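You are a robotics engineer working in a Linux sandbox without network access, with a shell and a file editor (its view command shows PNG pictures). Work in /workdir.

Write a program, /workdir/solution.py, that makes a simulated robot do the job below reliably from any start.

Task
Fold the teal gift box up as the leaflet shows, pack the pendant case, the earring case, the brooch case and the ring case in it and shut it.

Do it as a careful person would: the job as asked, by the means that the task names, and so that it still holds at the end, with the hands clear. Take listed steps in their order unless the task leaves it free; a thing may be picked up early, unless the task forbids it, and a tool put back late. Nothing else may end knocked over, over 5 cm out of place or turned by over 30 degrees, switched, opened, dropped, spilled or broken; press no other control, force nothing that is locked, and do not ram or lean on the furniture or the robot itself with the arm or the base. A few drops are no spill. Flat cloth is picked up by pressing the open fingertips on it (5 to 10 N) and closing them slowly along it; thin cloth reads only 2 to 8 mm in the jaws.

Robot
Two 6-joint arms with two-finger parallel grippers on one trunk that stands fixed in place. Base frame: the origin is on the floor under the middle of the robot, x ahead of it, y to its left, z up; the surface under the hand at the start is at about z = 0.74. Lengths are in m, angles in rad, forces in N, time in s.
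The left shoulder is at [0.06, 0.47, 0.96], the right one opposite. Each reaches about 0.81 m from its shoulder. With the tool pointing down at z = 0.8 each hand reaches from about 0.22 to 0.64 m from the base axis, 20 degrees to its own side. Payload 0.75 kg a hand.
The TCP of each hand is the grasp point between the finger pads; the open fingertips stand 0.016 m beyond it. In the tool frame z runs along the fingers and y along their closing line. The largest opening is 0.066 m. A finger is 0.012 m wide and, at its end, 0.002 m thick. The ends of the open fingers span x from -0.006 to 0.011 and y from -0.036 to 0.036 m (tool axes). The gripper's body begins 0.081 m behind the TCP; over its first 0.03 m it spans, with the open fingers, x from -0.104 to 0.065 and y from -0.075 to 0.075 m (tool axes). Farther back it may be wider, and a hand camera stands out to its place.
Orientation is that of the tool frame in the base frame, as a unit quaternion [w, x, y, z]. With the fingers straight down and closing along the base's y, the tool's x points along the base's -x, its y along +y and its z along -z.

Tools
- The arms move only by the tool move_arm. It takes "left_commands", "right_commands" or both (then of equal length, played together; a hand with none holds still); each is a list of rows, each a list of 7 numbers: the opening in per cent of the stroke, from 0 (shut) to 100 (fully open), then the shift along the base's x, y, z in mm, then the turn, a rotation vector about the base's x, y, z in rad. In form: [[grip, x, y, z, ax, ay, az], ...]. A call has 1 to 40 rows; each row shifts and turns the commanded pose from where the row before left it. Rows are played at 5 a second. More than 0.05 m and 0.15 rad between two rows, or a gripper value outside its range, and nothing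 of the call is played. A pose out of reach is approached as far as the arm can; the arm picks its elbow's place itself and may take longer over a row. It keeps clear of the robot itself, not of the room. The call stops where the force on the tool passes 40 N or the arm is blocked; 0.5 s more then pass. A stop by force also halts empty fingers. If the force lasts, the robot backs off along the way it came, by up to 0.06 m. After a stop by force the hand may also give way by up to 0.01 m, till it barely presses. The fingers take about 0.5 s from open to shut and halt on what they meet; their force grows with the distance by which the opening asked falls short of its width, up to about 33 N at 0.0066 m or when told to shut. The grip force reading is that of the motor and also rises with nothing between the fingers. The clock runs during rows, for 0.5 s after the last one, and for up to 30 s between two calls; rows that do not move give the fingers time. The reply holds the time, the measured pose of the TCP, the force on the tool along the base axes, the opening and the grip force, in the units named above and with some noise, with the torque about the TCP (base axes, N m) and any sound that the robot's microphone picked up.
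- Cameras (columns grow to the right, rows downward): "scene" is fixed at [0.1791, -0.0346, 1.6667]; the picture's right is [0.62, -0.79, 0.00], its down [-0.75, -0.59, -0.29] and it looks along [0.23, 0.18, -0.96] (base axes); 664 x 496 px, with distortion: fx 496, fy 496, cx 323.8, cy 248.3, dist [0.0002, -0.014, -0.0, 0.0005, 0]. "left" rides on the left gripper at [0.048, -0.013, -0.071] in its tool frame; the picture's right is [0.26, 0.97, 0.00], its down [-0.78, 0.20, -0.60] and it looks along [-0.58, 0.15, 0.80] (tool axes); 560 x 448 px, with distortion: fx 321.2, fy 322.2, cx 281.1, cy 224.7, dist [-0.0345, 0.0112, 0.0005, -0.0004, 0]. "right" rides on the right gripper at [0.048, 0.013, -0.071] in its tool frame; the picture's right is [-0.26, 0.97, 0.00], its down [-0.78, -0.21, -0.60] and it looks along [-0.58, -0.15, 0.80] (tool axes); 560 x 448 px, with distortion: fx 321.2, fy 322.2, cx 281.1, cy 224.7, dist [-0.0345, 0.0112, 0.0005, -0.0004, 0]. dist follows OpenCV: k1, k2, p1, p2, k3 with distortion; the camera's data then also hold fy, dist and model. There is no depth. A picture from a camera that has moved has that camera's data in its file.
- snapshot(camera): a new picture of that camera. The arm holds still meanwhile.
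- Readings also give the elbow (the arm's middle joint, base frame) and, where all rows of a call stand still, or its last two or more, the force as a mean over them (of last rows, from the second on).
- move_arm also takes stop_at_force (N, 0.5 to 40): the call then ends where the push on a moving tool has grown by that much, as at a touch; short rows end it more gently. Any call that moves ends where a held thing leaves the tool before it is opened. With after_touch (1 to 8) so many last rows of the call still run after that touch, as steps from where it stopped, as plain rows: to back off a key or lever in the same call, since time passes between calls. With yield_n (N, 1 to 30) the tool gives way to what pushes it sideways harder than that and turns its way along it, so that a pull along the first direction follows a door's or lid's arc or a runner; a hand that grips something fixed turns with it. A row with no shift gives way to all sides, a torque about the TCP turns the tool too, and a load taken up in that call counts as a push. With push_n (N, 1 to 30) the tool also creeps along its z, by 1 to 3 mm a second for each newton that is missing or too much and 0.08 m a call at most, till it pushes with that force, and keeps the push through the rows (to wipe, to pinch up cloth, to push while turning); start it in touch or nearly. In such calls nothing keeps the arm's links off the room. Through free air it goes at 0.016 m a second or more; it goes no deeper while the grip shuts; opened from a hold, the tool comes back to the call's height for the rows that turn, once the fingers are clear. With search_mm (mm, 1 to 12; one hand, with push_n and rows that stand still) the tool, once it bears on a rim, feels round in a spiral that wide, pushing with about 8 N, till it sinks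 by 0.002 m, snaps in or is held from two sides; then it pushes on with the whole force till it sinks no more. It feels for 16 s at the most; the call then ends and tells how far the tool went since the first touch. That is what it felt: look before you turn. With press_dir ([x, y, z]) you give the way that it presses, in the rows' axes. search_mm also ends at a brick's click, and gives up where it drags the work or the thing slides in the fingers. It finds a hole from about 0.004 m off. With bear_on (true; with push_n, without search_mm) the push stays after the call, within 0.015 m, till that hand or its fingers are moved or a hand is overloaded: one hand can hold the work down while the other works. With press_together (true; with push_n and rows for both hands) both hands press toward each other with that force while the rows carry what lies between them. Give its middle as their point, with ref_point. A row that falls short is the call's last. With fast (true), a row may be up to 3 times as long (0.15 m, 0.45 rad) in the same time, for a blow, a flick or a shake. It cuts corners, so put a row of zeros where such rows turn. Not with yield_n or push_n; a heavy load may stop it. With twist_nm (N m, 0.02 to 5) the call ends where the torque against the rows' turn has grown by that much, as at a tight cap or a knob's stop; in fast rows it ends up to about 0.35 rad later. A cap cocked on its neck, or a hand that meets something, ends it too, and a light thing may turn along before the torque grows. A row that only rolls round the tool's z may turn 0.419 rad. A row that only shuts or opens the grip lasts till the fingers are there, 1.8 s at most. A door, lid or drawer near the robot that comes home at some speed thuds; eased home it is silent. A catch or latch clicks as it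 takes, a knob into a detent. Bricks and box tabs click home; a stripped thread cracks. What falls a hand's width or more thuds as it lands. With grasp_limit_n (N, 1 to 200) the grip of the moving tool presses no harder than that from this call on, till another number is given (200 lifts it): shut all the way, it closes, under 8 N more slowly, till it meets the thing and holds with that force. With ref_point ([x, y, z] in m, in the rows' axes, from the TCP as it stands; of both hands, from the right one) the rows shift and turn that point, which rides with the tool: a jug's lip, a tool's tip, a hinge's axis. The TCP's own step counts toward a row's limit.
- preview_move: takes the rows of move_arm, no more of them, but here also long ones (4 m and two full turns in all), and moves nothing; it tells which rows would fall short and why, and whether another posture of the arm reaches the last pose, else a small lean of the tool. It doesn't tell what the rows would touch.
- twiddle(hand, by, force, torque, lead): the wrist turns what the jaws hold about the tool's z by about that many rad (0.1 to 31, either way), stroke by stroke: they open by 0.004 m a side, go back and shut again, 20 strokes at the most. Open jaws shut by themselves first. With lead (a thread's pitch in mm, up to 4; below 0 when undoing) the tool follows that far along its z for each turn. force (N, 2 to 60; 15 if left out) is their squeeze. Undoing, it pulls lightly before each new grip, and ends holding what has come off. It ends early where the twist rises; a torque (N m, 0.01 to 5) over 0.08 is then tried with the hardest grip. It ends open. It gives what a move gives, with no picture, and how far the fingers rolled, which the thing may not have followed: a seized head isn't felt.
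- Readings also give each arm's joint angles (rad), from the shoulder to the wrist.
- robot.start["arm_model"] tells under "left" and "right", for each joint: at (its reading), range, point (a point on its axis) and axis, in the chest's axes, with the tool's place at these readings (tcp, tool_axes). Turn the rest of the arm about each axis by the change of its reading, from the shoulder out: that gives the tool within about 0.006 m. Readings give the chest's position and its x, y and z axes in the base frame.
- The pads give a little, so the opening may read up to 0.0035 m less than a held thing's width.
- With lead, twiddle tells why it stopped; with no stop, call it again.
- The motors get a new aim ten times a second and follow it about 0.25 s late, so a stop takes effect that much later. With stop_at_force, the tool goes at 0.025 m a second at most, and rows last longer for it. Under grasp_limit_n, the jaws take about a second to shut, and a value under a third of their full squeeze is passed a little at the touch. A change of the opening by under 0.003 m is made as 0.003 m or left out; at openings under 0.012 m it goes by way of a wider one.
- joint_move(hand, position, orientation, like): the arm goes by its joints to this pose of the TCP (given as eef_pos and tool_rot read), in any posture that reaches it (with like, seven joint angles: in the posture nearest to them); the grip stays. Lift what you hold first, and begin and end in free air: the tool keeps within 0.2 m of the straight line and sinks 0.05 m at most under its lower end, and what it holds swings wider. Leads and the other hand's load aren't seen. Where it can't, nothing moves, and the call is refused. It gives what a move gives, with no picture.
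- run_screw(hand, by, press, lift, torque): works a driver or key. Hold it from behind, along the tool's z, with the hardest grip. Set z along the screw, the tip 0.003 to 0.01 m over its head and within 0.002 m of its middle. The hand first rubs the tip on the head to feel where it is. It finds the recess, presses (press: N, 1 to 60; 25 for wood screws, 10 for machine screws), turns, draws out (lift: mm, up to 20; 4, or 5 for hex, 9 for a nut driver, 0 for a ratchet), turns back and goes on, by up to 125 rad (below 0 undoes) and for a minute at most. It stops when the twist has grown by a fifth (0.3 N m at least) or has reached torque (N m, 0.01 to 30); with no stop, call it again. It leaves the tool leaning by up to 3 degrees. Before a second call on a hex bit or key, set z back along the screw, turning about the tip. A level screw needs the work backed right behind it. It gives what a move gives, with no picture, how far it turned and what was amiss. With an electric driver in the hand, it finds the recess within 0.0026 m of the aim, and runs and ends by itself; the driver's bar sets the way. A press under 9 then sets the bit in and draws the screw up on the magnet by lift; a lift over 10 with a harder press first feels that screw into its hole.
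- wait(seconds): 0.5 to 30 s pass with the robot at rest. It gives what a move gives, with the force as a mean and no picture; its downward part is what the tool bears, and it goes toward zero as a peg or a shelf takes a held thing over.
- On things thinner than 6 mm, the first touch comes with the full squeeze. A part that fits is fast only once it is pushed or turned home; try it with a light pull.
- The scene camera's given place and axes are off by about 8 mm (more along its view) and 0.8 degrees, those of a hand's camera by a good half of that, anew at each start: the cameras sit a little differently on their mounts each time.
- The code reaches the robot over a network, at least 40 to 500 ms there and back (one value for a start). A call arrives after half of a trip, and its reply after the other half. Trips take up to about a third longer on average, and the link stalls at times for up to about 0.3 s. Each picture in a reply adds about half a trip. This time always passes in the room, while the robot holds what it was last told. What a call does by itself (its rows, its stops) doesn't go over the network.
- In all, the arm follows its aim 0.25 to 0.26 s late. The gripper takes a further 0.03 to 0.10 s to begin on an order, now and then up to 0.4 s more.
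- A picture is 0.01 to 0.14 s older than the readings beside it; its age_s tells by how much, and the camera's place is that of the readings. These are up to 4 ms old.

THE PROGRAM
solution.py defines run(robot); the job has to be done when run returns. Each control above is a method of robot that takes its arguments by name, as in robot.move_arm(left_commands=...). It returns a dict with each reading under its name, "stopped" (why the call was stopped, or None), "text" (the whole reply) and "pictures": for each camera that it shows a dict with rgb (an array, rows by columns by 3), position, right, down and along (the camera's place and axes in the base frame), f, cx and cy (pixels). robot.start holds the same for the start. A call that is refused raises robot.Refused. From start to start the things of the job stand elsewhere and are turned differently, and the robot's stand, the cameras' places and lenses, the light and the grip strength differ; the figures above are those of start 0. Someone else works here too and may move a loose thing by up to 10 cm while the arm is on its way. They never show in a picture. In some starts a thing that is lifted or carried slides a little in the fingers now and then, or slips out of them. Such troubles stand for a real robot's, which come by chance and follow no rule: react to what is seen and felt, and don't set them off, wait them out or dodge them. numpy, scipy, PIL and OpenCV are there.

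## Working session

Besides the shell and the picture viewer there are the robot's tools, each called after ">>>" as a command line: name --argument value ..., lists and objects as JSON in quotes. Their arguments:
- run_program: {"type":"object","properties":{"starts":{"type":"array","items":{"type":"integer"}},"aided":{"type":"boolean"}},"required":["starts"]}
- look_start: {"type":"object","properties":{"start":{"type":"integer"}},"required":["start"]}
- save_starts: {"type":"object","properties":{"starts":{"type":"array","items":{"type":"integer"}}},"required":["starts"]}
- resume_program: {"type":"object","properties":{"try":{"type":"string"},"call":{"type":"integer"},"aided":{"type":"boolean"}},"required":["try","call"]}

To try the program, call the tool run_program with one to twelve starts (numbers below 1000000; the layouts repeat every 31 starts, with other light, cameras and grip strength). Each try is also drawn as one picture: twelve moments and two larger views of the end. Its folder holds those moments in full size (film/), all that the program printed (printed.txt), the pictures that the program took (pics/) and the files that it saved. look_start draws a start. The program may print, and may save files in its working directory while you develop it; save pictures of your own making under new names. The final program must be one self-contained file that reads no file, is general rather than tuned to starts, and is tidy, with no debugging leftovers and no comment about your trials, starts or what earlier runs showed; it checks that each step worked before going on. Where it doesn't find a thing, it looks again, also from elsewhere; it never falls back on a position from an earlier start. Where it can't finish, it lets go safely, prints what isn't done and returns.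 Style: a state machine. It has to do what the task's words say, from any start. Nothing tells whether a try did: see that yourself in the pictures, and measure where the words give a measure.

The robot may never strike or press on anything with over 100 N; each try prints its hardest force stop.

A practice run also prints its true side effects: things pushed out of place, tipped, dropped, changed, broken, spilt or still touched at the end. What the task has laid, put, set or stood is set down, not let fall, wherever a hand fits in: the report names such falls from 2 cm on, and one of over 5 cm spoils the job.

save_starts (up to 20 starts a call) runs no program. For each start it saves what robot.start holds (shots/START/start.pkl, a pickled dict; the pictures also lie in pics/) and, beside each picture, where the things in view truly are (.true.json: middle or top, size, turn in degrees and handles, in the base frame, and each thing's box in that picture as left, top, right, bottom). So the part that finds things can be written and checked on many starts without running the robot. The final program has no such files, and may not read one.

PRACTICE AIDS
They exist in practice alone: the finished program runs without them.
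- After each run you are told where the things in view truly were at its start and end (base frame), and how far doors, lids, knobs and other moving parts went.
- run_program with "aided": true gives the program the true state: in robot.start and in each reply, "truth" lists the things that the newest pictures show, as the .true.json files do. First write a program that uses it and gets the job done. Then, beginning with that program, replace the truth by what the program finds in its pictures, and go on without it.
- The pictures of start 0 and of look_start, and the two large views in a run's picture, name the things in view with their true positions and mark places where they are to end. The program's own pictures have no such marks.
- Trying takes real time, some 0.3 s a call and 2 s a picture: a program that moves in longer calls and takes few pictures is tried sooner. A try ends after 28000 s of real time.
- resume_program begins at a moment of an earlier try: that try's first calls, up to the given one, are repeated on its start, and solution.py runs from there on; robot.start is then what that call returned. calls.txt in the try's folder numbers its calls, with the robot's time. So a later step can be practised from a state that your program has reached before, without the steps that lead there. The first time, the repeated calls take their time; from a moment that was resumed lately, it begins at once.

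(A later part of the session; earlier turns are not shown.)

```bash
cd /workdir; sed -n '/PLAN.*shut the lid/,$p' runs/084_start77/log.txt | cut -c1-200 | grep -vE "both" | head -70
```

```text
666 PLAN 1s shut the lid left 0.21 [0.0, 0.489, -0.262, 1.0] [([-1, -62, 54], [0.0, 0.803, 0.262, 1.0])] 4 [345.5 -42.5 -28.7]
668  look s ok 112/112 0.84 B 301 -12 y-68.7   | T 306 -13 741 y-69 t0 bk 32? lid -0 flap 68? Lw 95 Rw 101? 
668 PLAN 1s shut the lid left 0.21 [0.0, 0.489, -0.262, 1.0] [([-1, -62, 54], [0.0, 0.803, 0.262, 1.0])] 4 [345.5 -42.4 -28.7]
670  look l ok 58/60 0.97 B 301 -11 y-68.9   | T 306 -13 741 y-69 t0 bk 32 lid -0 flap 68? Lw 95 Rw 101? 
671   f [0, 31, 70] l [-87  29  24] miss [-0.2 -1.4  2. ] F [1 1 2] w 31.0 | T 306 -13 741 y-69 t0 bk 32 lid -0 flap 68? Lw 95 Rw 101?
672   grip 15 l [-89  28  21] miss [-1.8 -1.7 -0.1] F [2 1 6] w 2.0 | T 305 -11 741 y-69 t0 bk 32 lid -0 flap 68? Lw 95 Rw 101?
674   grip 200 l [-40  -5  27] miss [ 0.7 -2.2  4.1] F [-6  1  1] w 30.2 | T 349 -43 741 y-29 t0 bk 32 lid -0 flap 68? Lw 95 Rw 101?
677  look l ok 74/93 0.97 B 343 -41 y-29.1   | T 349 -43 741 y-29 t0 bk 32 lid -0? flap 68? Lw 95? Rw 101? 
677 == choose t=1603 cpu=137 wall=05:15:53
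677 PLAN 0s shut the lid left 0.28 [0.0, 0.489, -0.262, 1.0] [([-1, -62, 54], [0.0, 0.803, 0.262, 1.0])]  
680  look r ok 73/85 0.99 B 342 -41 y-29.0   | T 349 -43 741 y-29 t0 bk 32 lid -0? flap 68? Lw 95? Rw 101? 
686   f [0, 31, 70] r [-11 -55  43] miss [-1.3 -3.1 -1.5] F [-1  1 16] w 0.0 | T 349 -43 741 y-29 t0 bk 32 lid -0? flap 68? Lw 95? Rw 101?
687   bear 22.0 r [-11 -54  42] miss [-1.3 -2.8 -1.7] F [ 1  0 20] w 0.0 | T 349 -44 741 y-29 t0 bk 32 lid -0? flap 68? Lw 95? Rw 101?
689   f [50, 90, 69] l [-2 46 70] miss [-1.6 -4.2  2.1] F [-4  2  4] w 63.1 | T 348 -44 741 y-29 t0 bk 91 lid 51 flap 68 Lw 95 Rw 101
690   f r [-10 -93  80] miss [-0.2 -1.5  0.9] F [ 1  4 -3] w 0.0 | T 348 -44 741 y-29 t0 bk 91 lid 52 flap 68 Lw 95 Rw 101
691   f [66, 90, 69] l [ 1 37 59] miss [ 0.6 -3.4  4.7] F [-7  4  7] w 63.0 | T 349 -47 741 y-29 t0 bk 91 lid 62 flap 68 Lw 95 Rw 101
692  look r ok 39/39 0.95 B 341 -44 y-29.2   | T 349 -47 741 y-29 t0 bk 91 lid 62 flap 68 Lw 95 Rw 101 
693   f r [  0 -72  80] miss [ 0.2 -2.4  1.7] F [-2 -5  1] w 0.0 | T 349 -48 741 y-29 t0 bk 91 lid 62 flap 68 Lw 95 Rw 101
706   f r [   0 -107   82] miss [-0.3 -1.4 -0.9] F [ 1  4 -3] w 0.0 | T 347 -52 741 y-30 t0 bk 86 lid 87 flap 47 Lw 95 Rw 101?
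712  look l ok 63/91 0.88 B 303 -51 y-16.2 lid 45 bk 83 flap 87 ['lid 51(10,20) bk 93(43,0) flap 0(3,42)', 'lid 42(2,10) bk 90(16,0) flap 0(0,0)', 'lid 36(2,12) bk 90(21,0) flap 0(0,0)'] | T 306 -60 7
712 == choose t=1673 cpu=145 wall=05:18:35
712 PLAN 0s shut the lid left 0.15 [0.0, 0.489, -0.262, 1.0] [([-1, -62, 54], [0.0, 0.803, 0.262, 1.0])]  
715  look r FAIL 35/116 0.97 B 303 -51 y-16.2   | T 305 -62 741 y-14 t0 bk 67? lid 50 flap 35 Lw 95 Rw 101 OFF [('flap', 87, '35')]
716  look s ok 93/119 0.91 B 301 -54 y-15.3   | T 305 -62 741 y-14 t0 bk 67? lid 50 flap 35 Lw 95 Rw 101 OFF [('flap', 87, '35')]
722   f [45, 83, 87] r [ -8 -53  41] miss [ 1.6 -2.  -3.6] F [-1  1 15] w 0.0 | T 305 -62 741 y-14 t0 bk 52 lid 50 flap 35? Lw 95 Rw 101?
723   bear 22.0 r [ -8 -54  40] miss [ 1.7 -2.4 -3.8] F [ 0  2 19] w 0.0 | T 305 -62 742 y-14 t0 bk 52 lid 50 flap 35? Lw 95 Rw 101?
725   f [50, 90, 87] l [-2 46 73] miss [-1.9 -3.9  4.8] F [-2  5  5] w 63.1 | T 305 -62 741 y-14 t0 bk 77 lid 63 flap 41 Lw 94 Rw 101
726   f r [ -7 -93  78] miss [ 2.  -1.1 -1. ] F [ 3  4 -4] w 0.0 | T 305 -62 741 y-14 t0 bk 78 lid 63 flap 41 Lw 94 Rw 101
727   f [66, 90, 87] l [-2 38 58] miss [-1.9 -2.1  4.4] F [-5  5  7] w 63.0 | T 305 -62 741 y-14 t0 bk 83 lid 70 flap 41 Lw 96 Rw 101
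728  look r ok 24/38 0.95 B 299 -60 y-14.5   | T 305 -62 741 y-14 t0 bk 83 lid 70 flap 41 Lw 96 Rw 101 OFF [('bk', 90, '83'), ('flap', 87, '41')]
729   f r [  0 -67  77] miss [ 0.2 -3.4 -1.9] F [-2 -7  1] w 0.0 | T 305 -63 741 y-14 t0 bk 84 lid 70 flap 46 Lw 96 Rw 101
741   f r [   2 -104   82] miss [ 1.9 -0.3 -0.8] F [ 2  3 -4] w 0.0 | T 305 -63 741 y-13 t0 bk 86 lid 83 flap 36 Lw 96 Rw 100
747  look l ok 126/179 0.89 B 290 -73 y-6.5 lid 113 bk 64 flap 75 ['lid 0(1,2) bk 90(7,0) flap 75(3,5)'] | T 296 -76 741 y-6 t0 bk 75? lid 53 flap 34 Lw 96 Rw 100 OFF [('lid', 113, '53'), ('flap', 75,
750  look r ok 223/271 0.96 B 291 -74 y-6.6 lid 70 bk 38 flap 17 ['lid 72(5,62) bk 36(20,270) flap 18(12,20)'] | T 296 -76 741 y-6 t0 bk 75? lid 53 flap 34 Lw 96 Rw 100? OFF [('lid', 70, '53'), ('flap
750 == choose t=1762 cpu=151 wall=05:21:44
750 PLAN 1s fold the flap up right 0.36 [1.955, 0.0, 0.559, 0.0, 1.0] [([2, 146, 19], [0.384, 0.524, 1.571])]  
752  look l FAIL 0/25 0.59 B 291 -74 y-6.6   | T 296 -76 741 y-6 t0 flap 34 OFF [('bk', 38, '52'), ('lid', 70, '53'), ('flap', 17, '34')]
753  look s ok 149/184 0.91 B 291 -74 y-6.8   | T 296 -76 741 y-6 t0 flap 34 OFF [('bk', 38, '52'), ('lid', 70, '53'), ('Rw', 92, '100'), ('flap', 18, '34')]
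756   f [17] l [ -4 139   1] miss [-2.4  0.4 -2.6] F [ 0  0 12] w 0.0 | T 296 -76 741 y-6 t0 flap 34
757   bear 15.0 l [ -4 139   1] miss [-2.3  0.4 -2.7] F [-3  3 13] w 0.0 | T 296 -76 741 y-6 t0 flap 34
759  look r ok 26/40 0.99 B 292 -73 y-5.8   | T 296 -76 741 y-6 t0 flap 34 OFF [('bk', 39, '52'), ('lid', 69, '53'), ('Rw', 92, '100'), ('flap', 19, '34')]
760   f [19] r [ -1  45 171] miss [-1.4  1.6  5.3] F [-3 -3  2] w 30.0 | T 296 -76 741 y-6 t0 flap 34
764   h [112] r [ -1  41 121] miss [-1.3  3.8  4.4] F [-2 -4  9] w 31.0 | T 296 -76 741 y-6 t0 flap 52
766   h [50] r [  0  42 138] miss [ 0.3  0.4 -0.4] F [-1 -2 -3] w 30.0 | T 296 -76 741 y-6 t0 flap 47
770  look r ok 201/214 0.95 B 291 -75 y-6.6 flap 46 ['flap 45(8,12)'] | T 296 -76 741 y-6 t0 flap 46 OFF [('bk', 43, '52'), ('lid', 63, '53'), ('Rw', 91, '100')]
770 == choose t=1812 cpu=154 wall=05:23:04
770 PLAN 0s shut the lid left 0.19 [0.0, 0.489, 0.0, 1.0] [([-3, -64, 54], [0.0, 0.803, 0.0, 1.0])]  
772  look r ok 66/76 0.96 B 290 -74 y-6.5   | T 296 -76 741 y-6 t0 bk 52 lid 53 flap 46? Lw 96 Rw 100 OFF [('bk', 44, '52'), ('lid', 62, '53'), ('Rw', 91, '100')]
778   f [63, 43, 46] r [ -8 -53  41] miss [-0.7 -0.6 -2.2] F [ 1 -1 13] w 0.0 | T 296 -76 741 y-7 t0 bk 52 lid 53 flap 46? Lw 96? Rw 100
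780   bear 22.0 r [ -8 -52  41] miss [-0.7 -0.  -2.5] F [-2  0 20] w 0.0 | T 296 -76 741 y-7 t0 bk 52 lid 53 flap 46? Lw 96? Rw 100
782   f [50, 90, 46] l [-2 48 67] miss [-2.1 -2.1  0.5] F [ 4 -4  1] w 63.1 | T 296 -76 741 y-6 t0 bk 80 lid 65 flap 46 Lw 95 Rw 100
783   f r [ -6 -91  78] miss [ 0.8  1.2 -0.1] F [ 3  3 -4] w 0.0 | T 296 -76 741 y-6 t0 bk 80 lid 65 flap 46 Lw 95 Rw 100
784   f [66, 90, 46] l [-2 36 60] miss [-2.  -3.8  7.5] F [-5  5  9] w 62.5 | T 296 -76 741 y-7 t0 bk 90 lid 62 flap 46 Lw 95 Rw 100
785  look r ok 22/22 0.98 B 281 -73 y-6.5   | T 296 -76 741 y-7 t0 bk 90 lid 62 flap 46 Lw 95 Rw 100 OFF [('Rw', 91, '100')]
786   f r [  0 -71  89] miss [ 0.3 -2.6 -0.7] F [-1 -3  2] w 0.0 | T 297 -77 741 y-7 t0 bk 91 lid 62 flap 47 Lw 95 Rw 100
799   f r [  -3 -104   82] miss [-3.3 -0.9 -0.8] F [ 2  3 -4] w 0.0 | T 298 -64 741 y-8 t0 bk 86 lid 88 flap 40 Lw 95 Rw 100
805  look l FAIL 61/116 0.94 B 281 -73 y-6.5 lid 93 bk 88 flap 87 ['lid 72(0,0) bk 54(4,4) flap 0(1,1)', 'lid 75(0,0) bk 54(3,3) flap 36(0,2)', 'lid 75(0,0) bk 54(3,3) flap 36(0,2)'] | T 294 -65 741 y
808  look r FAIL 33/73 0.95 B 281 -73 y-6.5 lid 93 bk 88 flap 87 ['lid 0(0,0) bk 36(0,0) flap 0(0,0)', 'lid 0(0,0) bk 96(1,1) flap 0(0,0)', 'lid 39(0,0) bk 96(1,0) flap 0(0,1)'] | T 282 15 741 y-21 t0
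810  look l FAIL 81/124 0.95 B 281 -73 y-6.5 lid 93 bk 88 flap 87 ['lid 54(1,1) bk 36(5,70) flap 66(0,0)', 'lid 54(1,1) bk 72(6,6) flap 72(3,3)', 'lid 54(1,1) bk 72(6,6) flap 72(3,3)'] | T 278 8 741 y
813  look r ok 46/71 0.89 B 284 150 y-14.8 lid 93 bk 88 flap 87 ['lid 0(0,0) bk 18(0,0) flap 0(0,0)', 'lid 93(0,0) bk 88(0,0) flap 87(0,0)'] | T 281 13 741 y-18 t0 bk 40? lid 63? flap 43? Lw 95? Rw 10
815  look s ok 124/140 0.99 B 277 16 y-17.9 lid 38 bk 39 flap 49 ['lid 72(1,5) bk 0(3,40) flap 63(4,4)', 'lid 18(1,2) bk 0(3,3) flap 54(1,4)', 'lid 39(1,6) bk 39(3,33) flap 51(4,23)'] | T 281 13 741 y
815 == choose t=1931 cpu=187 wall=05:27:28
815 PLAN 0s shut the lid left 0.07 [0.0, 0.489, -0.262, 1.0] [([-2, -58, 54], [0.0, 0.663, 0.524, 1.0])]  
817  look r ok 94/110 0.98 B 275 15 y-18.4   | T 281 13 741 y-18 t0 bk 39 lid 41 flap 43? Lw 95? Rw 100? 
823   f [38, 39, 49] r [-13 -51  42] miss [ 0.  -0.5 -2.4] F [-2  0 19] w 0.0 | T 281 13 741 y-18 t0 bk 39 lid 41 flap 43? Lw 95? Rw 100?
824   bear 22.0 r [-13 -52  42] miss [-0.  -0.7 -2.6] F [ 0  1 21] w 0.0 | T 281 13 741 y-18 t0 bk 39 lid 41 flap 43? Lw 95? Rw 100?
826   f [50, 90, 49] l [ 6 48 87] miss [ 6.1 -2.  18.7] F [-14  20  24] w 62.1 | T 282 11 741 y-19 t0 bk 72 lid 63 flap 43 Lw 92 Rw 100
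827   f r [-13 -92  78] miss [ 0.2 -1.4 -0.9] F [ 2  5 -3] w 0.0 | T 282 10 741 y-19 t0 bk 79 lid 65 flap 43 Lw 95 Rw 100
828   f [66, 90, 49] l [ 2 37 61] miss [ 2.3 -3.8  7.3] F [-5  6 11] w 62.8 | T 283 7 741 y-20 t0 bk 83 lid 69 flap 43 Lw 94 Rw 100?
829  look r FAIL 8/8 0.95 B 275 15 y-18.4   | T 283 7 741 y-20 t0 bk 83 lid 69 flap 43 Lw 94 Rw 100 OFF [('top', 84, '91'), ('in', 96, '88'), ('bk', 90, '83'), ('Rw', 91, '100')]
```

```bash
cd /workdir; W=190 ./L 277 328 084_start64 | sed -E 's/ T [0-9]+ [-0-9]+ 74[0-9]//'; echo; W=190 ./L 279 340 084_start68 | sed -E 's/ T [0-9]+ [-0-9]+ 74[0-9]//'
```

```text
277 look l ok 216/246 0.96 B 426 127 y-116.1 | y-116 t0 fr 34 top 12 in 44 Ls 83 Rs 81 LF 87 RF 84 
277 PLAN 2s fold the inner wall down left 0.16 [0.0, 0.559, 0.524, 1.0] [([95, -4, 41], [0.0, 0.175, 0.0, 1.0]), ([70, -56, 62], [0.785, -0.524, 3.142])] 
280 look r ok 118/136 0.97 B 426 126 y-116.1 | y-116 t0 fr 34 top 12 in 44 Ls 83? Rs 81 LF 87 RF 84 
286 f [33, 15, 42] r [95 0 24] miss [ 2.7 0.1 -1.5] F [ 9 -1 1] w 23.8 | y-116 t0 fr 34 top 12 in 44 Ls 83? Rs 81 LF 87 RF 84
287 grip 18 r [93 0 22] miss [ 1. 0.3 -3. ] F [-2 0 5] w 2.3 | y-116 t0 fr 34 top 12 in 44 Ls 83? Rs 79 LF 87 RF 84
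288 f [33, 15, 42] r [93 0 22] miss [ 1. 0.4 -3. ] F [ 0 -1 17] w 2.0 | y-116 t0 fr 34 top 12 in 44 Ls 83? Rs 80 LF 87 RF 84
290 look l ok 60/63 0.97 B 425 121 y-116.0 | y-116 t0 fr 34 top 12 in 44 Ls 83 Rs 79 LF 87? RF 84 
291 h [33, 14, 42] l [ 0 -134 51] miss [-0.1 3.1 2.5] F [ 1 -4 1] w 48.1 | y-116 t0 fr 34 top 12 in 48 Ls 83 Rs 79 LF 87? RF 84
292 h [60, 17, 46] l [ 0 -97 60] miss [0.1 2.7 2.2] F [-1 -4 2] w 47.8 | y-116 t0 fr 60 top 15 in 55 Ls 83 Rs 79 LF 87? RF 84
293 h [88, 20, 50] l [ -1 -62 48] miss [-1.3 2. -0.9] F [ 0 -4 2] w 48.4 | y-116 t0 fr 69 top 13 in 53 Ls 83 Rs 79 LF 87? RF 85
294 h [88, 22, 72] l [ -1 -60 33] miss [-0.8 -1.4 -5.4] F [ 0 -4 3] w 48.1 | y-116 t0 fr 56 top 13 in 52 Ls 83 Rs 79 LF 87? RF 85
295 h [88, 22, 80] l [ 0 -59 30] miss [-0.1 -5.3 -7.1] F [-2 -9 2] w 37.7 | y-117 t0 fr 62 top 13 in 52 Ls 83 Rs 79 LF 87? RF 85
 ! 296 move_arm stopped in row 4 (left hand): the held thing left the tool; the comman
299 h [88, 22, 94] l [ 2 -55 26] miss [ 1.7 -1.1 -4.9] F [ 0 -3 2] w 33.1 | y-118 t3 fr 55 top 13 in 52 Ls 83 Rs 82 LF 87? RF 85
300 h [88, 22, 108] l [ 1 -56 19] miss [ 1.5 -0.3 -7. ] F [ 0 -4 2] w 30.2 | y-118 t0 fr 55 top 13 in 52 Ls 83 Rs 80 LF 87? RF 85
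301 h [88, 30, 117] l [ 1 -59 14] miss [ 1.3 -1.4 -7.7] F [ 0 -5 1] w 24.6 | y-118 t1 fr 56 top 13 in 52 Ls 83 Rs 80 LF 87? RF 85
302 h [88, 47, 120] l [ 0 -63 11] miss [ 0.4 -1.7 -6.6] F [-2 -7 6] w 16.8 | y-118 t0 fr 63 top 12 in 47 Ls 83 Rs 80 LF 87? RF 85
303 h [88, 55, 122] l [ 0 -65 11] miss [ 0.1 -1.6 -5.1] F [-2 -8 8] w 15.1 | y-118 t0 fr 66 top 13 in 48 Ls 83 Rs 80 LF 87? RF 85
304 grip l [ 0 -65 11] miss [ 0.1 -1.6 -5.1] F [ 0 -8 9] w 15.1 | y-118 t0 fr 66 top 13 in 48 Ls 83 Rs 80 LF 87? RF 85
305 grip l [ 0 -67 12] miss [ 0.1 -3.2 -4.8] F [ 0 -2 -1] w 20.9 | y-118 t0 fr 61 top 14 in 49 Ls 83 Rs 80 LF 87? RF 85
306 grip l [ 0 -67 12] miss [ 0.1 -3.1 -4.3] F [ 0 -1 5] w 13.9 | y-118 t0 fr 65 top 14 in 46 Ls 83 Rs 80 LF 87? RF 85
 ! 307 move_arm ["left hand out of reach, approached as far as the arm can: row 1 (row 1: the arm can't take that pose from this posture; short by 0.0 m and 0.052 rad)"]
308 grip l [ 1 -67 13] miss [0.3 0.2 0.5] F [-1 -3 1] w 19.1 | y-118 t0 fr 62 top 14 in 47 Ls 83 Rs 80 LF 87? RF 85
309 grip l [ 1 -66 14] miss [0.3 0.8 1.4] F [-3 -6 5] w 12.5 | y-118 t0 fr 67 top 13 in 43 Ls 83 Rs 80 LF 87? RF 85
310 grip l [ 1 -66 14] miss [0.7 1. 1.8] F [-2 -2 -1] w 18.0 | y-118 t0 fr 64 top 13 in 44 Ls 83 Rs 80 LF 87? RF 85
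311 grip l [ 1 -66 15] miss [0.6 1. 2.6] F [-2 -6 6] w 11.3 | y-118 t0 fr 69 top 12 in 40 Ls 83 Rs 80 LF 87? RF 85
312 grip l [ 1 -66 15] miss [0.8 1. 2.6] F [-2 -2 1] w 16.5 | y-118 t0 fr 66 top 12 in 42 Ls 83 Rs 80 LF 87? RF 85
313 grip l [ 1 -66 15] miss [0.8 1.5 3. ] F [ 0 -5 7] w 11.0 | y-118 t0 fr 70 top 11 in 39 Ls 83 Rs 80 LF 87? RF 85
314 f [88, 47, 120] l [ 2 -64 17] miss [ 1.8 -2.1 -0.8] F [0 3 0] w 15.7 | y-118 t0 fr 66 top 11 in 41 Ls 83 Rs 80 LF 87? RF 85
315 f [88, 30, 117] l [ 2 -59 20] miss [ 1.9 -0.8 -1.6] F [ 0 2 -4] w 24.4 | y-118 t0 fr 60 top 11 in 41 Ls 83 Rs 80 LF 87? RF 85
316 f [88, 22, 108] l [ 3 -56 24] miss [ 2.8 -0.6 -1.9] F [ 1 3 -4] w 31.9 | y-118 t1 fr 56 top 11 in 41 Ls 83 Rs 81 LF 87? RF 85
317 f [88, 22, 94] l [ 3 -55 29] miss [ 3.4 -0.6 -2.1] F [ 0 3 -4] w 35.1 | y-118 t3 fr 57 top 11 in 41 Ls 83 Rs 82 LF 87? RF 85
318 f [88, 22, 80] l [ 3 -54 33] miss [ 3.1 -1. -3.4] F [ 1 2 -5] w 35.4 | y-118 t5 fr 58 top 11 in 41 Ls 83 Rs 84 LF 87? RF 85
319 f [88, 22, 72] l [ 2 -57 38] miss [ 2.2 1.7 -0.4] F [ 0 4 -4] w 47.6 | y-118 t4 fr 49 top 11 in 41 Ls 83 Rs 83 LF 87? RF 85
320 f [88, 20, 50] l [ 2 -63 48] miss [ 2.5 0.5 -1.3] F [ 1 4 -4] w 47.6 | y-118 t5 fr 50 top 11 in 41 Ls 83 Rs 84 LF 87? RF 85
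321 f [60, 17, 46] l [ 1 -97 59] miss [1.3 2.3 0.5] F [ 1 5 -3] w 47.6 | y-118 t0 fr 43 top 11 in 41 Ls 83 Rs 79 LF 87? RF 85
322 f [33, 14, 42] l [ 2 -135 49] miss [1.7 2.4 0.7] F [ 1 4 -2] w 47.6 | y-118 t0 fr 24 top 9 in 36 Ls 83 Rs 80 LF 87? RF 85
323 f [33, 14, 42] l [ -11 -156 70] miss [ 1.9 0.7 -0.1] F [ 1 4 -3] w 47.6 | y-118 t0 fr 33 top 10 in 41 Ls 83 Rs 80 LF 87? RF 85
325 grip 200 r [87 3 27] miss [-0.6 4. 2.2] F [-11 1 -3] w 23.2 | y-116 t0 fr 33 top 10 in 41 Ls 83 Rs 80 LF 87? RF 85
END 824 {'crease the inner wall': 2, 'fold the inner wall down': 5, 'stand the right side upright': 2, 'fold the right wing up': 6} ['the right arm was stopped on its way: out of reach', 'th

279 look l ok 102/142 0.98 B 402 109 y-127.1 | y-127 t0 fr 34 top 10 in 46 Ls 85 Rs 78 LF 87 RF 85 OFF [('top', 27, '10'), ('in', 31, '46')]
279 PLAN 2s fold the inner wall down left 0.15 [0.0, 0.559, 0.524, 1.0] [([96, 4, 41], [0.0, 0.175, 0.0, -1.0]), ([70, -56, 62], [0.785, -0.524, 3.142])] 
282 look r ok 101/103 0.98 B 401 109 y-126.8 | y-127 t0 fr 34 top 10 in 46 Ls 85? Rs 78 LF 87 RF 85 OFF [('top', 27, '10'), ('in', 31, '46')]
288 f [31, 27, 31] r [94 0 25] miss [1.5 0.2 0.4] F [1 0 1] w 23.2 | y-127 t0 fr 34 top 10 in 46 Ls 85? Rs 78 LF 87? RF 85
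289 grip 18 r [95 0 23] miss [ 2.6 0.3 -1.8] F [7 1 2] w 2.2 | y-127 t0 fr 34 top 10 in 46 Ls 85? Rs 80 LF 87? RF 85
290 f [31, 27, 31] r [95 0 23] miss [ 1.7 0.1 -2.1] F [-3 0 18] w 1.9 | y-127 t0 fr 34 top 10 in 46 Ls 85? Rs 79 LF 87? RF 85
292 look l ok 51/52 0.97 B 398 105 y-127.3 | y-127 t0 fr 34 top 10 in 46 Ls 85? Rs 79 LF 87 RF 85 OFF [('top', 27, '10'), ('in', 30, '46')]
293 h [31, 27, 30] l [ 1 -139 50] miss [ 0.8 -1.9 1.9] F [ 0 -5 1] w 47.7 | y-127 t0 fr 34 top 10 in 46 Ls 85 Rs 79 LF 87 RF 85
294 h [60, 24, 34] l [ 1 -103 60] miss [ 0.5 -1.6 1.2] F [ 0 -4 3] w 47.4 | y-127 t0 fr 55 top 12 in 55 Ls 85 Rs 79 LF 87 RF 85
295 h [88, 20, 38] l [ 0 -67 54] miss [ 0.2 -1.6 -0.5] F [ 0 -5 3] w 44.3 | y-127 t0 fr 73 top 16 in 67 Ls 85 Rs 79 LF 87 RF 85
296 h [88, 22, 72] l [ 1 -64 34] miss [ 0.5 -4.8 -4.1] F [ 1 -6 3] w 47.7 | y-127 t0 fr 54 top 10 in 51 Ls 85 Rs 78 LF 87 RF 85
297 h [88, 22, 80] l [ 1 -62 30] miss [ 0.5 -8.1 -7.1] F [ 0 -9 2] w 37.8 | y-128 t0 fr 62 top 10 in 51 Ls 85 Rs 79 LF 87 RF 85
298 h [88, 22, 94] l [ 0 -60 24] miss [-0.2 -5.9 -7. ] F [ 1 -7 3] w 35.3 | y-128 t0 fr 61 top 10 in 51 Ls 85 Rs 79 LF 87 RF 85
299 h [88, 22, 108] l [ 1 -63 21] miss [ 0.7 -7. -5.4] F [ 0 -7 2] w 30.1 | y-128 t0 fr 58 top 10 in 51 Ls 85 Rs 79 LF 87 RF 85
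300 h [88, 30, 117] l [ 1 -66 16] miss [ 0.7 -7.8 -5.5] F [-1 -6 2] w 25.1 | y-128 t0 fr 60 top 10 in 51 Ls 85 Rs 79 LF 87 RF 85
301 h [88, 47, 120] l [ 0 -71 13] miss [-0.2 -9.3 -4.9] F [-1 -7 3] w 15.8 | y-128 t0 fr 66 top 10 in 46 Ls 85 Rs 79 LF 87 RF 85
302 h [88, 55, 122] l [ 0 -72 14] miss [-0.3 -8.8 -2.6] F [ 0 -9 7] w 13.0 | y-128 t0 fr 69 top 11 in 44 Ls 85 Rs 79 LF 87 RF 85
303 grip l [ 0 -72 14] miss [-0.4 -8.8 -2.5] F [ 0 -10 10] w 12.1 | y-128 t0 fr 70 top 11 in 43 Ls 85 Rs 79 LF 87 RF 85
304 grip l [ 0 -74 13] miss [ -0.1 -10.1 -3.5] F [ 0 -9 7] w 19.5 | y-128 t0 fr 64 top 11 in 46 Ls 85 Rs 79 LF 87 RF 85
305 grip l [ 0 -71 17] miss [-0.3 -7.3 0.9] F [-1 -8 18] w 7.7 | y-128 t0 fr 75 top 8 in 32 Ls 85 Rs 78 LF 87 RF 85
307 grip 200 r [91 1 21] miss [ 3. 0.3 -3.6] F [-4 0 1] w 22.9 | y-127 t0 fr 76 top 7 in 31 Ls 85 Rs 80 LF 87 RF 86
 ! 310 move_arm stopped in row 2 (right hand): the force on the tool passed its limit 
315 f [88, 55, 122] r [ 63 -52 41] miss [ 0. 0.6 -6.1] F [ 1 1 17] w 0.3 | y-129 t0 fr 80 top 2 in 26 Ls 85 Rs 79 LF 88 RF 87
316 bear 24.0 r [ 63 -52 41] miss [ 0.5 0.6 -6.3] F [ 5 1 24] w 0.3 | y-129 t0 fr 80 top 2 in 25 Ls 85 Rs 78 LF 88 RF 88
317 grip l [-18 -66 19] miss [-17.5 -1.9 2.8] F [-2 -1 0] w 13.3 | y-129 t1 fr 73 top 9 in 38 Ls 85 Rs 79 LF 88 RF 88
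318 grip l [-18 -65 19] miss [-17.5 -1.6 3. ] F [-2 1 1] w 4.7 | y-129 t0 fr 79 top 3 in 25 Ls 85 Rs 78 LF 88 RF 88
319 grip l [-17 -66 20] miss [-16.5 -2.6 3.2] F [-1 -3 -1] w 13.0 | y-129 t1 fr 73 top 9 in 38 Ls 85 Rs 79 LF 88 RF 88
320 grip l [-17 -65 20] miss [-16.9 -1.2 3.2] F [-1 1 4] w 4.3 | y-129 t0 fr 80 top 2 in 24 Ls 85 Rs 78 LF 88 RF 88
322 bear 27 r [ 63 -51 41] miss [ 0.8 0.8 -6.5] F [ 4 2 27] w 0.0 | y-129 t0 fr 80 top 2 in 24 Ls 85 Rs 78 LF 88 RF 88
323 grip l [-16 -66 19] miss [-16.5 -2.1 2.9] F [-2 -2 1] w 10.5 | y-130 t0 fr 74 top 8 in 34 Ls 85 Rs 77 LF 88 RF 89
324 grip l [-16 -65 20] miss [-16.2 -1.6 3.1] F [-1 0 3] w 4.3 | y-129 t0 fr 80 top 3 in 24 Ls 85 Rs 76 LF 88 RF 90
325 grip l [-15 -66 19] miss [-15.5 -2.4 2.9] F [ 0 -4 -1] w 13.6 | y-130 t1 fr 72 top 9 in 39 Ls 85 Rs 76 LF 88 RF 89
326 grip l [-16 -65 20] miss [-15.6 -1.6 3.3] F [-1 0 7] w 4.0 | y-129 t0 fr 81 top 2 in 24 Ls 85 Rs 76 LF 88 RF 90
327 grip l [-16 -66 19] miss [-15.7 -2.5 2.6] F [ 0 -4 1] w 13.3 | y-129 t1 fr 72 top 9 in 39 Ls 85 Rs 76 LF 88 RF 90
328 grip l [-16 -66 19] miss [-15.9 -2.1 2.8] F [-1 0 3] w 4.3 | y-129 t0 fr 80 top 2 in 25 Ls 85 Rs 75 LF 88 RF 90
329 grip l [-15 -66 19] miss [-15.3 -2.3 3. ] F [-1 -4 2] w 10.9 | y-129 t0 fr 75 top 8 in 34 Ls 85 Rs 75 LF 88 RF 89
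330 grip l [-16 -65 20] miss [-15.6 -1.3 3.4] F [-1 1 6] w 4.0 | y-129 t0 fr 81 top 1 in 24 Ls 85 Rs 75 LF 88 RF 89
331 grip l [-16 -66 19] miss [-15.6 -1.9 3. ] F [-1 -1 0] w 13.6 | y-130 t1 fr 72 top 9 in 39 Ls 85 Rs 75 LF 88 RF 89
332 grip l [-16 -66 20] miss [-15.8 -2. 3.2] F [ 0 -1 2] w 4.3 | y-129 t0 fr 80 top 3 in 24 Ls 85 Rs 74 LF 88 RF 89
339 f [31, 27, 31] r [96 1 22] miss [ 3.5 0.9 -3.2] F [-2 0 2] w 22.9 | y-129 t0 fr 82 top 0 in 24 Ls 85 Rs 75 LF 88 RF 87
340 grip 18 r [97 1 20] miss [ 3.9 0.8 -4.8] F [1 0 2] w 0.0 | y-129 t0 fr 82 top 0 in 24 Ls 85 Rs 75 LF 88 RF 87
340 TROUBLE the fingers missed the wall
END 829 {'crease the inner wall': 2, 'fold the inner wall down': 4, 'stand the right side upright': 2, 'lift the left wing': 3, 'lift the right wing': 2, 'fold the right wing up': 6} ['the f
```

```bash
cd /workdir; cat src/e_strokes.py | sed -n 95,264p
```

```text
def there_and_back(start, peak, rest, count):
    return [*np.linspace(start, peak, count), *np.linspace(peak, rest, count // 2 + 1)[1:]]


def ear_keys(ear, end, pitch, flip, angles):
    """The fingers take an ear by its faces from above, turn it about its hinge, and last draw its side upright."""
    side = PANELS[ear].parent

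    def key(angle, lean=min(angles[side], 84 * DEG), over=0.0):
        state = {**angles, ear: angle, side: lean}
        base = fold_frame(ear, state)
        up = np.sign(base[2, 2]) * EZ
        height = carry(inverse(base), PANELS[side].pivot) * EZ + (23 * MM + over) * up
        along = -np.cos(pitch) * up - np.sin(pitch) * radial(angle)
        return Key(base @ tool_pose(0.032 * radial(angle) + height, along, flip * radial(angle + SQUARE)), 0.026,
                   angles=state)

    return ([key(angles[ear], over=0.035)] + [key(angle) for angle in there_and_back(angles[ear], end, 87 * DEG, 13)]
            + [key(87 * DEG, SQUARE)])


def crimp_keys(u, pitch, flip, angles):
    """The fingers take the inner wall by its faces and bend it, its foot pressed on the table to spare the wall top."""
    base = fold_frame("front", angles)

    def key(stage, over=0.0):
        state = {**angles, **dict(zip(ROLL, stage))}
        hinge, angle = last_hinge(ROLL, state)
        point = hinge + (0.011 + over) * radial(angle) + u * EZ
        return Key(base @ fork(point, 0.0, OUTER, SQUARE - angle, pitch, flip), 0.026, -stage[3] * EZ, state)

    stages = np.array([[angles[name] / DEG for name in ROLL] + [0], (12, 18, 26, 6), (0, 12, 42, 22), (0, 12, 92, 22),
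                       (0, 12, 75, 6), (36, 12, 42, 0)]) * (DEG, DEG, DEG, 1)
    return [key(stages[0], 0.045)] + [key(stage) for a, b in zip(stages, stages[1:])
                                      for stage in np.linspace(a, b, 4)[:-1]] + [key(stages[-1])]


def roll_keys(u, lean, pitch, flip, angles):
    """The inner finger stands the front up, folds the inner wall down and draws it and the top in over the ears.

    The outer finger stays well off till it is below the wall top, and backs the front from then on.
    """
    base, keys, inner = fold_frame("front", angles), [], angles["inner"] / DEG
    # The three creases; the fingertip's distance from the last, its force and its share of the lean; the spare opening.
    stages = np.array([[angles[name] / DEG for name in ROLL] + [24, 1, 0.45, 0], (88, 20, inner + 8, 25, 5, 1, 17),
                       (88, 22, max(72, inner + 12), 27, 8, 1, 12), (88, 22, max(80, inner + 14), 28, 8, 1, 0),
                       (88, 22, 115, 30, 9, 0.75, 0), (88, 55, 122, 32, 9, 0, 0)]) * (DEG, DEG, DEG, MM, 1, lean, MM)
    rows = [row for a, b, count in zip(stages, stages[1:], (4, 2, 2, 5, 4)) for row in np.linspace(a, b, count + 1)[:-1]]
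    for i, (*bends, reach, force, tilt, spare) in enumerate(rows + [stages[-1]]):
        state = {**angles, **dict(zip(ROLL, bends))}
        hinge, angle = last_hinge(ROLL, state)
        wall = edge_at(0.025, stages[-1, 0], 0)[0]
        width = (wall - (hinge + edge_at(reach, angle, 0))[0]) / np.cos(tilt) + spare if i >= 4 else 0.048
        push = force * radial(min(angle, np.pi) + SQUARE)
        pose = behind(hinge, angle, LENGTH["inner"], LENGTH["inner"] - reach, u, width, INNER, tilt, pitch, flip)
        keys.append(Key(base @ pose, width, base[:3, :3] @ push, state))
    return coming_to(keys, 14 * MM * base[:3, 0])


def wall_keys(wall, u, pitch, flip, angles):
    """The fingers come down astride a standing wall, to take it by its faces and hold it upright."""
    base, edge = fold_frame(wall, angles), length_of(wall) * radial(angles[wall])
    middle = np.array([-3.4 * MM if wall == "front" else edge[0] / 2, edge[1], u])
    return [Key(base @ fork(middle + over * EY, 0.0, OUTER, 0.0, pitch, flip), FORK + abs(edge[0]),
                angles={**angles, wall: angle})
            for over, angle in ((0.02, angles[wall]), (-0.02, max(angles[wall], 82 * DEG)))]


def clamp_keys(wall, u, lean, pitch, flip, angles):
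    """The open fingers stand astride the top of a wall, leaning away from the box, to pinch it and bear down on it."""
    overlap = 0.016
    edge = edge_at(length_of(wall), angles[wall], u) + CARD * radial(angles[wall] + SQUARE)
    width = (CARD + (overlap - 3 * MM) * np.sin(lean)) / np.cos(lean)
    pose = fork(edge - overlap * radial(SQUARE - lean), width, INNER, lean, pitch, flip)
    return [Key(fold_frame(wall, angles) @ pose, width + 0.018, angles=angles)]


def choices(make, angles, touched, **options):
    """Of the strokes for all combinations of these options, each given as {value: cost}, those that have room."""
    strokes = (Stroke(partial(make, *(value for value, _ in combination)), angles, sum(cost for _, cost in combination))
               for combination in product(*(option.items() for option in options.values())))
    return [stroke for stroke in strokes if stroke.is_clear(touched)]


def degrees(*values, best=0, cost=0.003):
    return {value * DEG: abs(value - best) * cost for value in values}


def millimetres(*values, best=0, cost=0.001):
    return {value * MM: abs(value - best) * cost for value in values}


FLIPS = {1: 0.0, -1: 0.0}


def back_keys(wing, along, lean, share, flip, angles, end=91 * DEG):
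    """The fingers take a standing wing by its faces, and raise the lid and the back wall by it."""
    spot = PANELS[wing].pivot * (1, 0, 1) + along * EY + 14 * MM * np.cross(EZ, PANELS[wing].axis)

    def key(angle, over=0.0):
        state = {**angles, "back": angle}
        face = panel_frames(np.eye(4), state)[wing]
        rot = turn((lean + share * (angle - angles["back"])) * EX) @ turn(8 * DEG * PANELS[wing].axis)
        return Key(tool_pose(carry(face, spot) + over * rot @ EZ, rot @ -EZ, flip * rot @ EX), 0.026, angles=state)

    return [key(angles["back"], 0.04)] + [key(angle) for angle in there_and_back(angles["back"], end, 34 * DEG, 10)]


def lid_keys(u, lean, pitch, flip, angles, end=66 * DEG):
    """The inner finger gets behind the lid and carries it over, till the outer one stands behind the back wall.

    One last key presses the lid home.
    """
    base, keys = fold_frame("back", angles), []
    width = (60 * MM * np.sin(end) + 0.5 * MM) / np.cos(lean)
    stages = np.r_[np.linspace((angles["back"], angles["lid"], 0.035), (SQUARE, 5 * DEG, 0.04), 6),
                   np.linspace((SQUARE, 15 * DEG, 0.052), (SQUARE, 35 * DEG, 0.065), 3),
                   np.linspace((SQUARE, 50 * DEG, 0.065), (SQUARE, end, 0.065), 3)]
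    for back, lid, overlap in stages:
        lid = max(lid, min(angles["lid"], 50 * DEG))
        state = {**angles, "back": back, "lid": lid}
        pose = behind(*last_hinge(COVER[:2], state), LENGTH["lid"], overlap, u, width, INNER, lean, pitch, flip)
        push = radial(back + lid + SQUARE) * 0.25 / (LENGTH["lid"] - overlap)
        keys.append(Key(base @ pose, width, base[:3, :3] @ push, state))
    return coming_to(keys, 0.022 * EY) + [lowered(keys[-1], 95 * DEG, NO_PUSH)]


def lowered(key, lid, force):
    """The key that has carried the lid over, tipped about its outer fingertip till the lid is at this angle."""
    tips = carry(key.pose, [TIP + s * key.opening / 2 * EY for s in (1, -1)])
    pivot = tips[tips[:, 1].argmax()]
    return Key(swing(pivot, (lid - key.angles["lid"]) * EX) @ key.pose, key.opening, force, {**key.angles, "lid": lid})


def tuck_keys(stages, u, lean, pitch, flip, angles):
    """The shut fingers, from the front, carry the flap through these angles of back wall, lid and flap."""
    base, keys = fold_frame("back", angles), []
    for stage in stages:
        state = {**angles, **dict(zip(COVER, stage))}
        hinge, angle = last_hinge(COVER, state)
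        pose = behind(hinge, angle, LENGTH["flap"], 0.011, u, 0.0, OUTER, -lean, pitch, flip)
        force = np.interp(state["flap"], (angles["flap"], 105 * DEG), (1, 7))
        keys.append(Key(base @ pose, 0.0, base[:3, :3] @ radial(angle + SQUARE) * force, state))
    return keys


def rim_key(u, lean, pitch, flip, angles):
    """The shut fingers lie across the top of the front wall, leaning away from the box."""
    pose = fold_frame("back", angles) @ fork(np.zeros(3), 0.0, OUTER, -lean, pitch, flip)
    return Key(laid_over(pose, RIM * MM + u * EX), 0.0, angles=angles)


def front_keys(u, lean, pitch, flip, angles):
    """All that the hand at the front does while the lid is shut: it holds the rim, then folds the flap."""
    stages = np.array([(90, 67, 50), (90, 71, 108)]) * DEG
    return [rim_key(u, lean, pitch, flip, angles)] + tuck_keys(stages, u, lean, pitch, flip, angles)


def grasp_key(name, axis, pitch, flip):
    """The open fingers round a case, in its frame, closing along one of its axes."""
    across = flip * np.eye(3)[axis]
    along = turn(pitch * across) @ -EZ
    tip = (CASE_FOOT + 10 * MM) * EZ + along * (3.5 * MM - 5 * MM * abs(np.sin(pitch))) / np.cos(pitch)
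    return Key(tool_pose(tip, along, across), 2 * CASES[name][axis] + 6 * MM)


def setting_keys(slot, grasp, angles):
    """The fingers bring a case down onto its place in the box."""
    return [Key(shifted(slot @ grasp.pose, height * EZ), grasp.opening, angles=angles) for height in (0.05, 0.025, 0.0)]
```

```bash
cd /workdir; cat t70.py; python3 t70.py 084 2>&1 | cut -c1-220
```

```text
import sys,re,glob
# roll attempts, compact: true front/top/inner after each logged part
for d in sorted(glob.glob('runs/%s*'%sys.argv[1])):
    L=open(d+'/log.txt').read().split('\n'); idx=[i for i,l in enumerate(L) if 'PLAN' in l and 'inner wall down' in l]
    for i in idx:
        j=next((k for k in range(i+1,len(L)) if 'choose' in L[k] or 'PLAN' in L[k] or L[k].startswith('END')),len(L)); S=L[i:j]
        if not any(' h [' in l or 'missed' in l for l in S): continue
        ok=sum(l.count('click') for l in S if '!' in l)
        if len(sys.argv)>2 and ok>=2: continue
        H=[l for l in S if ' h [' in l]
        tr=['/'.join(re.findall(r'(?:fr|top|in) (-?\d+)',l.split('|')[1])) for l in H]
        look=[l for l in S[:S.index(H[0])] if ' look ' in l][-1] if H else ''
        print(d[5:].replace('_start','/'),L[i].split()[0],*re.search(r'down (\w)\w+ (\S+) \[(.*?)\]',L[i]).groups(),re.search(r'\[\((\[.*?\])',L[i]).group(1),'from','/'.join(re.findall(r'(?:fr|top|in) (-?\d+)',look.split('|')[-1])[:3]),' '.join(tr),[re.search(r' w (\S+)',x).group(1) for x in S if ' grip  ' in x][:5:2],'ck',ok,[l[4:40] for l in S if 'TROUBLE' in l] or '')
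084/62 316 r 0.01 -0.045, 0.559, -0.524, -1.0 [-4, 48, 19] from 34/12/43 34/12/43 60/14/52 82/19/64 85/26/88 87/27/93 88/28/102 89/28/107 89/34/112 90/44/121 91/51/122 ['8.4', '8.4', '8.6'] ck 2 
084/64 277 l 0.16 0.0, 0.559, 0.524, 1.0 [95, -4, 41] from 34/12/44 34/12/48 60/15/55 69/13/53 56/13/52 62/13/52 55/13/52 55/13/52 56/13/52 63/12/47 66/13/48 ['15.1', '13.9', '12.5'] ck 0 
084/64 340 l 0.12 0.0, 0.559, 0.524, 1.0 [95, 4, 41] from 30/12/48 30/12/55 58/15/61 65/13/56 55/13/56 61/13/56 61/13/56 60/12/56 58/10/52 68/8/52 70/10/53 ['18.3', '19.7', '19.7'] ck 0 
084/64 406 l 0.03 0.0, 0.559, 0.524, 1.0 [93, 23, 43] from 30/8/44 30/9/48 56/13/60 67/12/56 54/12/56 61/12/56 60/12/56 59/11/56 62/9/47 67/9/51 70/10/52 ['18.0', '18.6', '18.0'] ck 0 
084/64 470 r 0.15 -0.045, 0.559, -0.262, 1.0 [-92, 29, 41] from 30/7/44 30/7/44 30/7/44 30/7/44 30/7/44 30/7/44 30/7/44 30/7/44 30/7/44 30/7/44 30/7/44 ['0.0', '0.0'] ck 0 
084/64 541 r 0.05 -0.045, 0.559, -0.262, -1.0 [-92, 4, 41] from 30/7/44 30/7/44 57/15/64 91/26/92 91/26/102 89/29/108 89/33/113 89/36/117 91/38/124 91/43/124 91/46/124 ['14.5', '10.4', '8.7'] ck 2 
084/65 324 r -0.07 -0.03, 0.559, -0.524, 1.0 [-92, 4, 41] from 31/11/49 31/11/50 55/14/59 72/18/76 75/22/93 76/21/101 82/24/111 83/16/119 89/24/128 91/37/129 91/46/126 ['11.2', '11.8', '11.8'] ck 0 
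084/65 386 r -0.02 -0.045, 0.559, -0.524, 1.0 [-4, 48, 19] from 52/18/72 53/20/72 66/25/82 80/26/85 83/26/86 83/27/98 85/30/103 87/32/110 90/34/122 90/45/123 91/53/122 ['8.4', '8.7', '8.4'] ck 2 
084/66 299 r 0.04 -0.045, 0.559, -0.262, -1.0 [-93, 4, 41] from 31/11/49 31/11/49 31/11/60 31/11/78 31/11/92 31/11/102 31/11/105 31/11/111 31/11/133 31/11/130 31/11/126 ['8.5', '8.5', '8.3'] ck 2 
084/67 290 r 0.10 -0.045, 0.559, -0.262, -1.0 [-92, 4, 41] from 34/11/47 34/11/47 58/14/58 74/19/74 76/24/91 79/23/98 82/25/103 85/25/115 89/24/127 91/35/129 91/43/127 ['8.4', '8.2', '8.4'] ck 2 
084/68 279 l 0.15 0.0, 0.559, 0.524, 1.0 [96, 4, 41] from 34/10/46 34/10/46 55/12/55 73/16/67 54/10/51 62/10/51 61/10/51 58/10/51 60/10/51 66/10/46 69/11/44 ['12.1', '7.7', '4.7'] ck 0 ['TROUBLE the fingers missed the wa
084/68 378 l 0.06 0.0, 0.559, 0.524, 1.0 [91, 2, 43] from 24/9/55 24/9/55 48/12/66 64/10/58 91/10/56 97/17/56 98/19/56 99/23/56 99/24/53 100/21/54 100/19/60 ['10.5', '0.0'] ck 0 
084/68 432 l 0.01 0.0, 0.559, 0.524, 1.0 [95, -4, 41] from   [] ck 0 ['TROUBLE the fingers missed the wall']
084/68 486 r 0.12 -0.045, 0.559, -0.262, 1.0 [-91, 2, 44] from 40/5/44 40/6/46 82/8/49 91/19/81 90/21/115 90/23/118 90/25/120 90/26/124 91/30/126 91/40/124 91/40/124 ['17.7', '16.7', '9.9'] ck 2 
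084/70 291 r 0.23 -0.03, 0.559, 0.0, -1.0 [-93, 10, 41] from 34/14/43 34/14/44 59/17/53 80/22/67 82/29/86 85/30/91 87/32/98 89/32/108 89/35/116 90/43/123 91/54/121 ['8.0', '8.0', '8.5'] ck 2 
084/71 308 r 0.22 -0.015, 0.559, 0.0, -1.0 [-94, 14, 38] from 30/15/47 30/15/47 49/18/57 60/18/56 45/18/56 56/17/56 54/14/54 55/14/54 59/12/50 69/11/39 73/14/37 ['3.4', '3.0'] ck 0 
084/71 350 r 0.13 -0.015, 0.559, 0.0, -1.0 [-93, 8, 43] from 37/10/37 38/11/38 60/15/49 79/21/64 80/26/80 85/27/85 86/27/92 88/31/104 89/34/113 90/42/122 91/51/123 ['8.0', '8.0', '8.0'] ck 2 
084/74 275 r 0.07 -0.045, 0.559, -0.262, -1.0 [-93, 4, 41] from 31/11/48 31/11/48 56/13/57 78/19/76 82/22/89 83/24/100 86/24/108 89/24/123 91/27/129 91/42/125 91/51/123 ['8.1', '8.1', '8.4'] ck 2 
084/75 280 l 0.21 0.0, 0.559, 0.524, 1.0 [93, -4, 41] from 34/10/47 35/10/47 59/12/56 75/16/71 78/20/89 86/20/90 87/20/102 89/22/109 89/28/112 90/42/119 90/50/122 ['8.4', '8.4', '8.4'] ck 2 
084/76 275 r 0.21 -0.015, 0.559, 0.0, -1.0 [-93, 35, 40] from 34/11/46 34/11/46 60/13/56 76/19/73 78/24/91 78/24/96 81/25/102 84/24/113 88/23/126 91/35/130 91/47/126 ['8.3', '8.3', '8.3'] ck 2 
084/77 271 r 0.24 0.0, 0.559, -0.262, -1.0 [-93, 10, 41] from 33/13/53 33/13/53 63/15/60 88/19/72 88/22/86 88/25/94 88/26/102 89/27/106 90/28/120 91/40/124 91/50/123 ['8.1', '8.1', '8.3'] ck 2 
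```

```bash
cd /workdir; sed -n 1,95p src/e_strokes.py
```

```text
# ---------------------------------------------------------------- strokes
# A fold frame is a crease's own: x out along the unfolded panel, y toward its inner face, z along the hinge.
# A hand in it leans outward by `lean` and along the hinge by `pitch`; `flip` turns it half round.

LENGTH = {"side": 40.1 * MM, "wing": 32.2 * MM, "flap": 31.5 * MM, "inner": 39.4 * MM, "front": 41.6 * MM,
          "lid": 124.8 * MM}
SWEEP_FORCE = {"side": 6.5, "wing": 7.0, "flap": 7.5, "front": 5.0}      # what a crease takes at the finger, in N
ROLL = ("front", "top", "inner")
COVER = ("back", "lid", "flap")
SQUARE = np.pi / 2
FORK = 0.03                                # the opening at which one finger works alone
OUTER, INNER = 1, -1


def kind_of(crease):
    return crease.split()[-1]


def length_of(crease):
    return LENGTH[kind_of(crease)]


def fold_frame(crease, angles):
    panel = PANELS[crease]
    own = frame(np.c_[np.cross(EZ, panel.axis), EZ, panel.axis], panel.pivot)
    return panel_frames(np.eye(4), angles)[panel.parent] @ own


def edge_at(length, angle, u):
    """Where the back of a panel ends, in its fold frame."""
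    return length * radial(angle) + CARD / 2 * radial(angle - SQUARE) + u * EZ


def fork(point, opening, finger, lean, pitch, flip):
    """A pose that closes across the hinge, with the outer or the inner fingertip at a point."""
    across = np.array([np.cos(lean), -np.sin(lean), 0])
    along = -np.cos(pitch) * np.array([np.sin(lean), np.cos(lean), 0]) - np.sin(pitch) * EZ
    pose = tool_pose(point, along, flip * across, TIP + flip * finger * opening / 2 * EY)
    return shifted(pose, 5 * MM * abs(pose[1, 0]) * EY)


def behind(hinge, angle, length, overlap, u, opening, finger, lean, pitch, flip):
    """A pose in which one finger touches the back of a panel, reaching this far over its edge."""
    way = max(angle, SQUARE)
    point = hinge + edge_at(length, angle, u) - overlap * radial(way)
    pose = fork((point[0], max(point[1], 3 * MM), point[2]), opening, finger, lean, pitch, flip)
    spots, out = carry(pose, finger_points(flip * finger, opening)) - hinge, radial(way - SQUARE)
    past_edge = (length - spots @ radial(angle)) / max(out @ radial(angle), 1e-6)
    past_back = (spots @ radial(angle + SQUARE) + CARD / 2) / max(-out @ radial(angle + SQUARE), 1e-6)
    return shifted(pose, np.minimum(past_edge, past_back).max() * out)


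def coming_to(keys, aside, height=0.025):
    """The keys, after two more that come down beside the first and then close in on it."""
    first = keys[0]._replace(pose=shifted(keys[0].pose, aside), push=NO_PUSH)
    return [first._replace(pose=shifted(first.pose, -height * first.pose[:3, 2])), first] + keys


def lift_keys(crease, u, pitch, flip, angles, tilt=0.0, end=50 * DEG):
    """One finger stands on the blank, the other takes a flat panel by its edge; tilting the hand raises the edge."""
    length, base, spare = length_of(crease), fold_frame(crease, angles), 6.5 * MM
    stand = np.array([-min(0.02, STROKE - length - spare), CARD / 2, u])

    def key(angle, spare=0.0, height=0.0):
        reach = edge_at(length, angle, u) - stand
        width = min(np.linalg.norm(reach) + spare, STROKE)
        pose = fork(stand + height * EY, width, INNER, -np.arctan2(reach[1], reach[0]) - tilt, pitch, flip)
        return Key(base @ pose, width, angles={**angles, crease: angle})

    return ([key(0, spare, height * MM) for height in (30, 7, 0)] + [key(angle) for angle in np.linspace(0, end, 7)]
            + [key(end, STROKE, height * MM) for height in (4, 30)])


def last_hinge(creases, angles):
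    """The hinge of the last of some panels in a row and its angle, in the fold frame of the first."""
    hinge = (inverse(fold_frame(creases[0], angles)) @ fold_frame(creases[-1], angles))[:3, 3] * (1, 1, 0)
    return hinge, sum(angles[name] for name in creases)


def sweep_keys(creases, end, u, lean, pitch, flip, angles):
    """The outer finger gets behind the raised edge of a row of panels and carries the first round to the end angle."""
    length, start, base, keys = length_of(creases[-1]), angles[creases[0]], fold_frame(creases[0], angles), []
    force = SWEEP_FORCE[kind_of(creases[0])]
    for turned in np.linspace(0, end - start, int((end - start) / (11 * DEG)) + 2):
        load = min(1, turned / (15 * DEG))
        state = {**angles, creases[0]: start + turned, **{name: angles[name] + 7 * DEG * load for name in creases[1:]}}
        hinge, angle = last_hinge(creases, state)
        overlap = length * np.interp(angle, (35 * DEG, 60 * DEG), (0.5, 0.27))
        pose = behind(hinge, angle, length, overlap, u, FORK, OUTER, lean, pitch, flip)
        keys.append(Key(base @ pose, FORK, base[:3, :3] @ radial(max(angle, 50 * DEG) + SQUARE) * force * load, state))
    return coming_to(keys, 8 * MM * base[:3, 0])
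```

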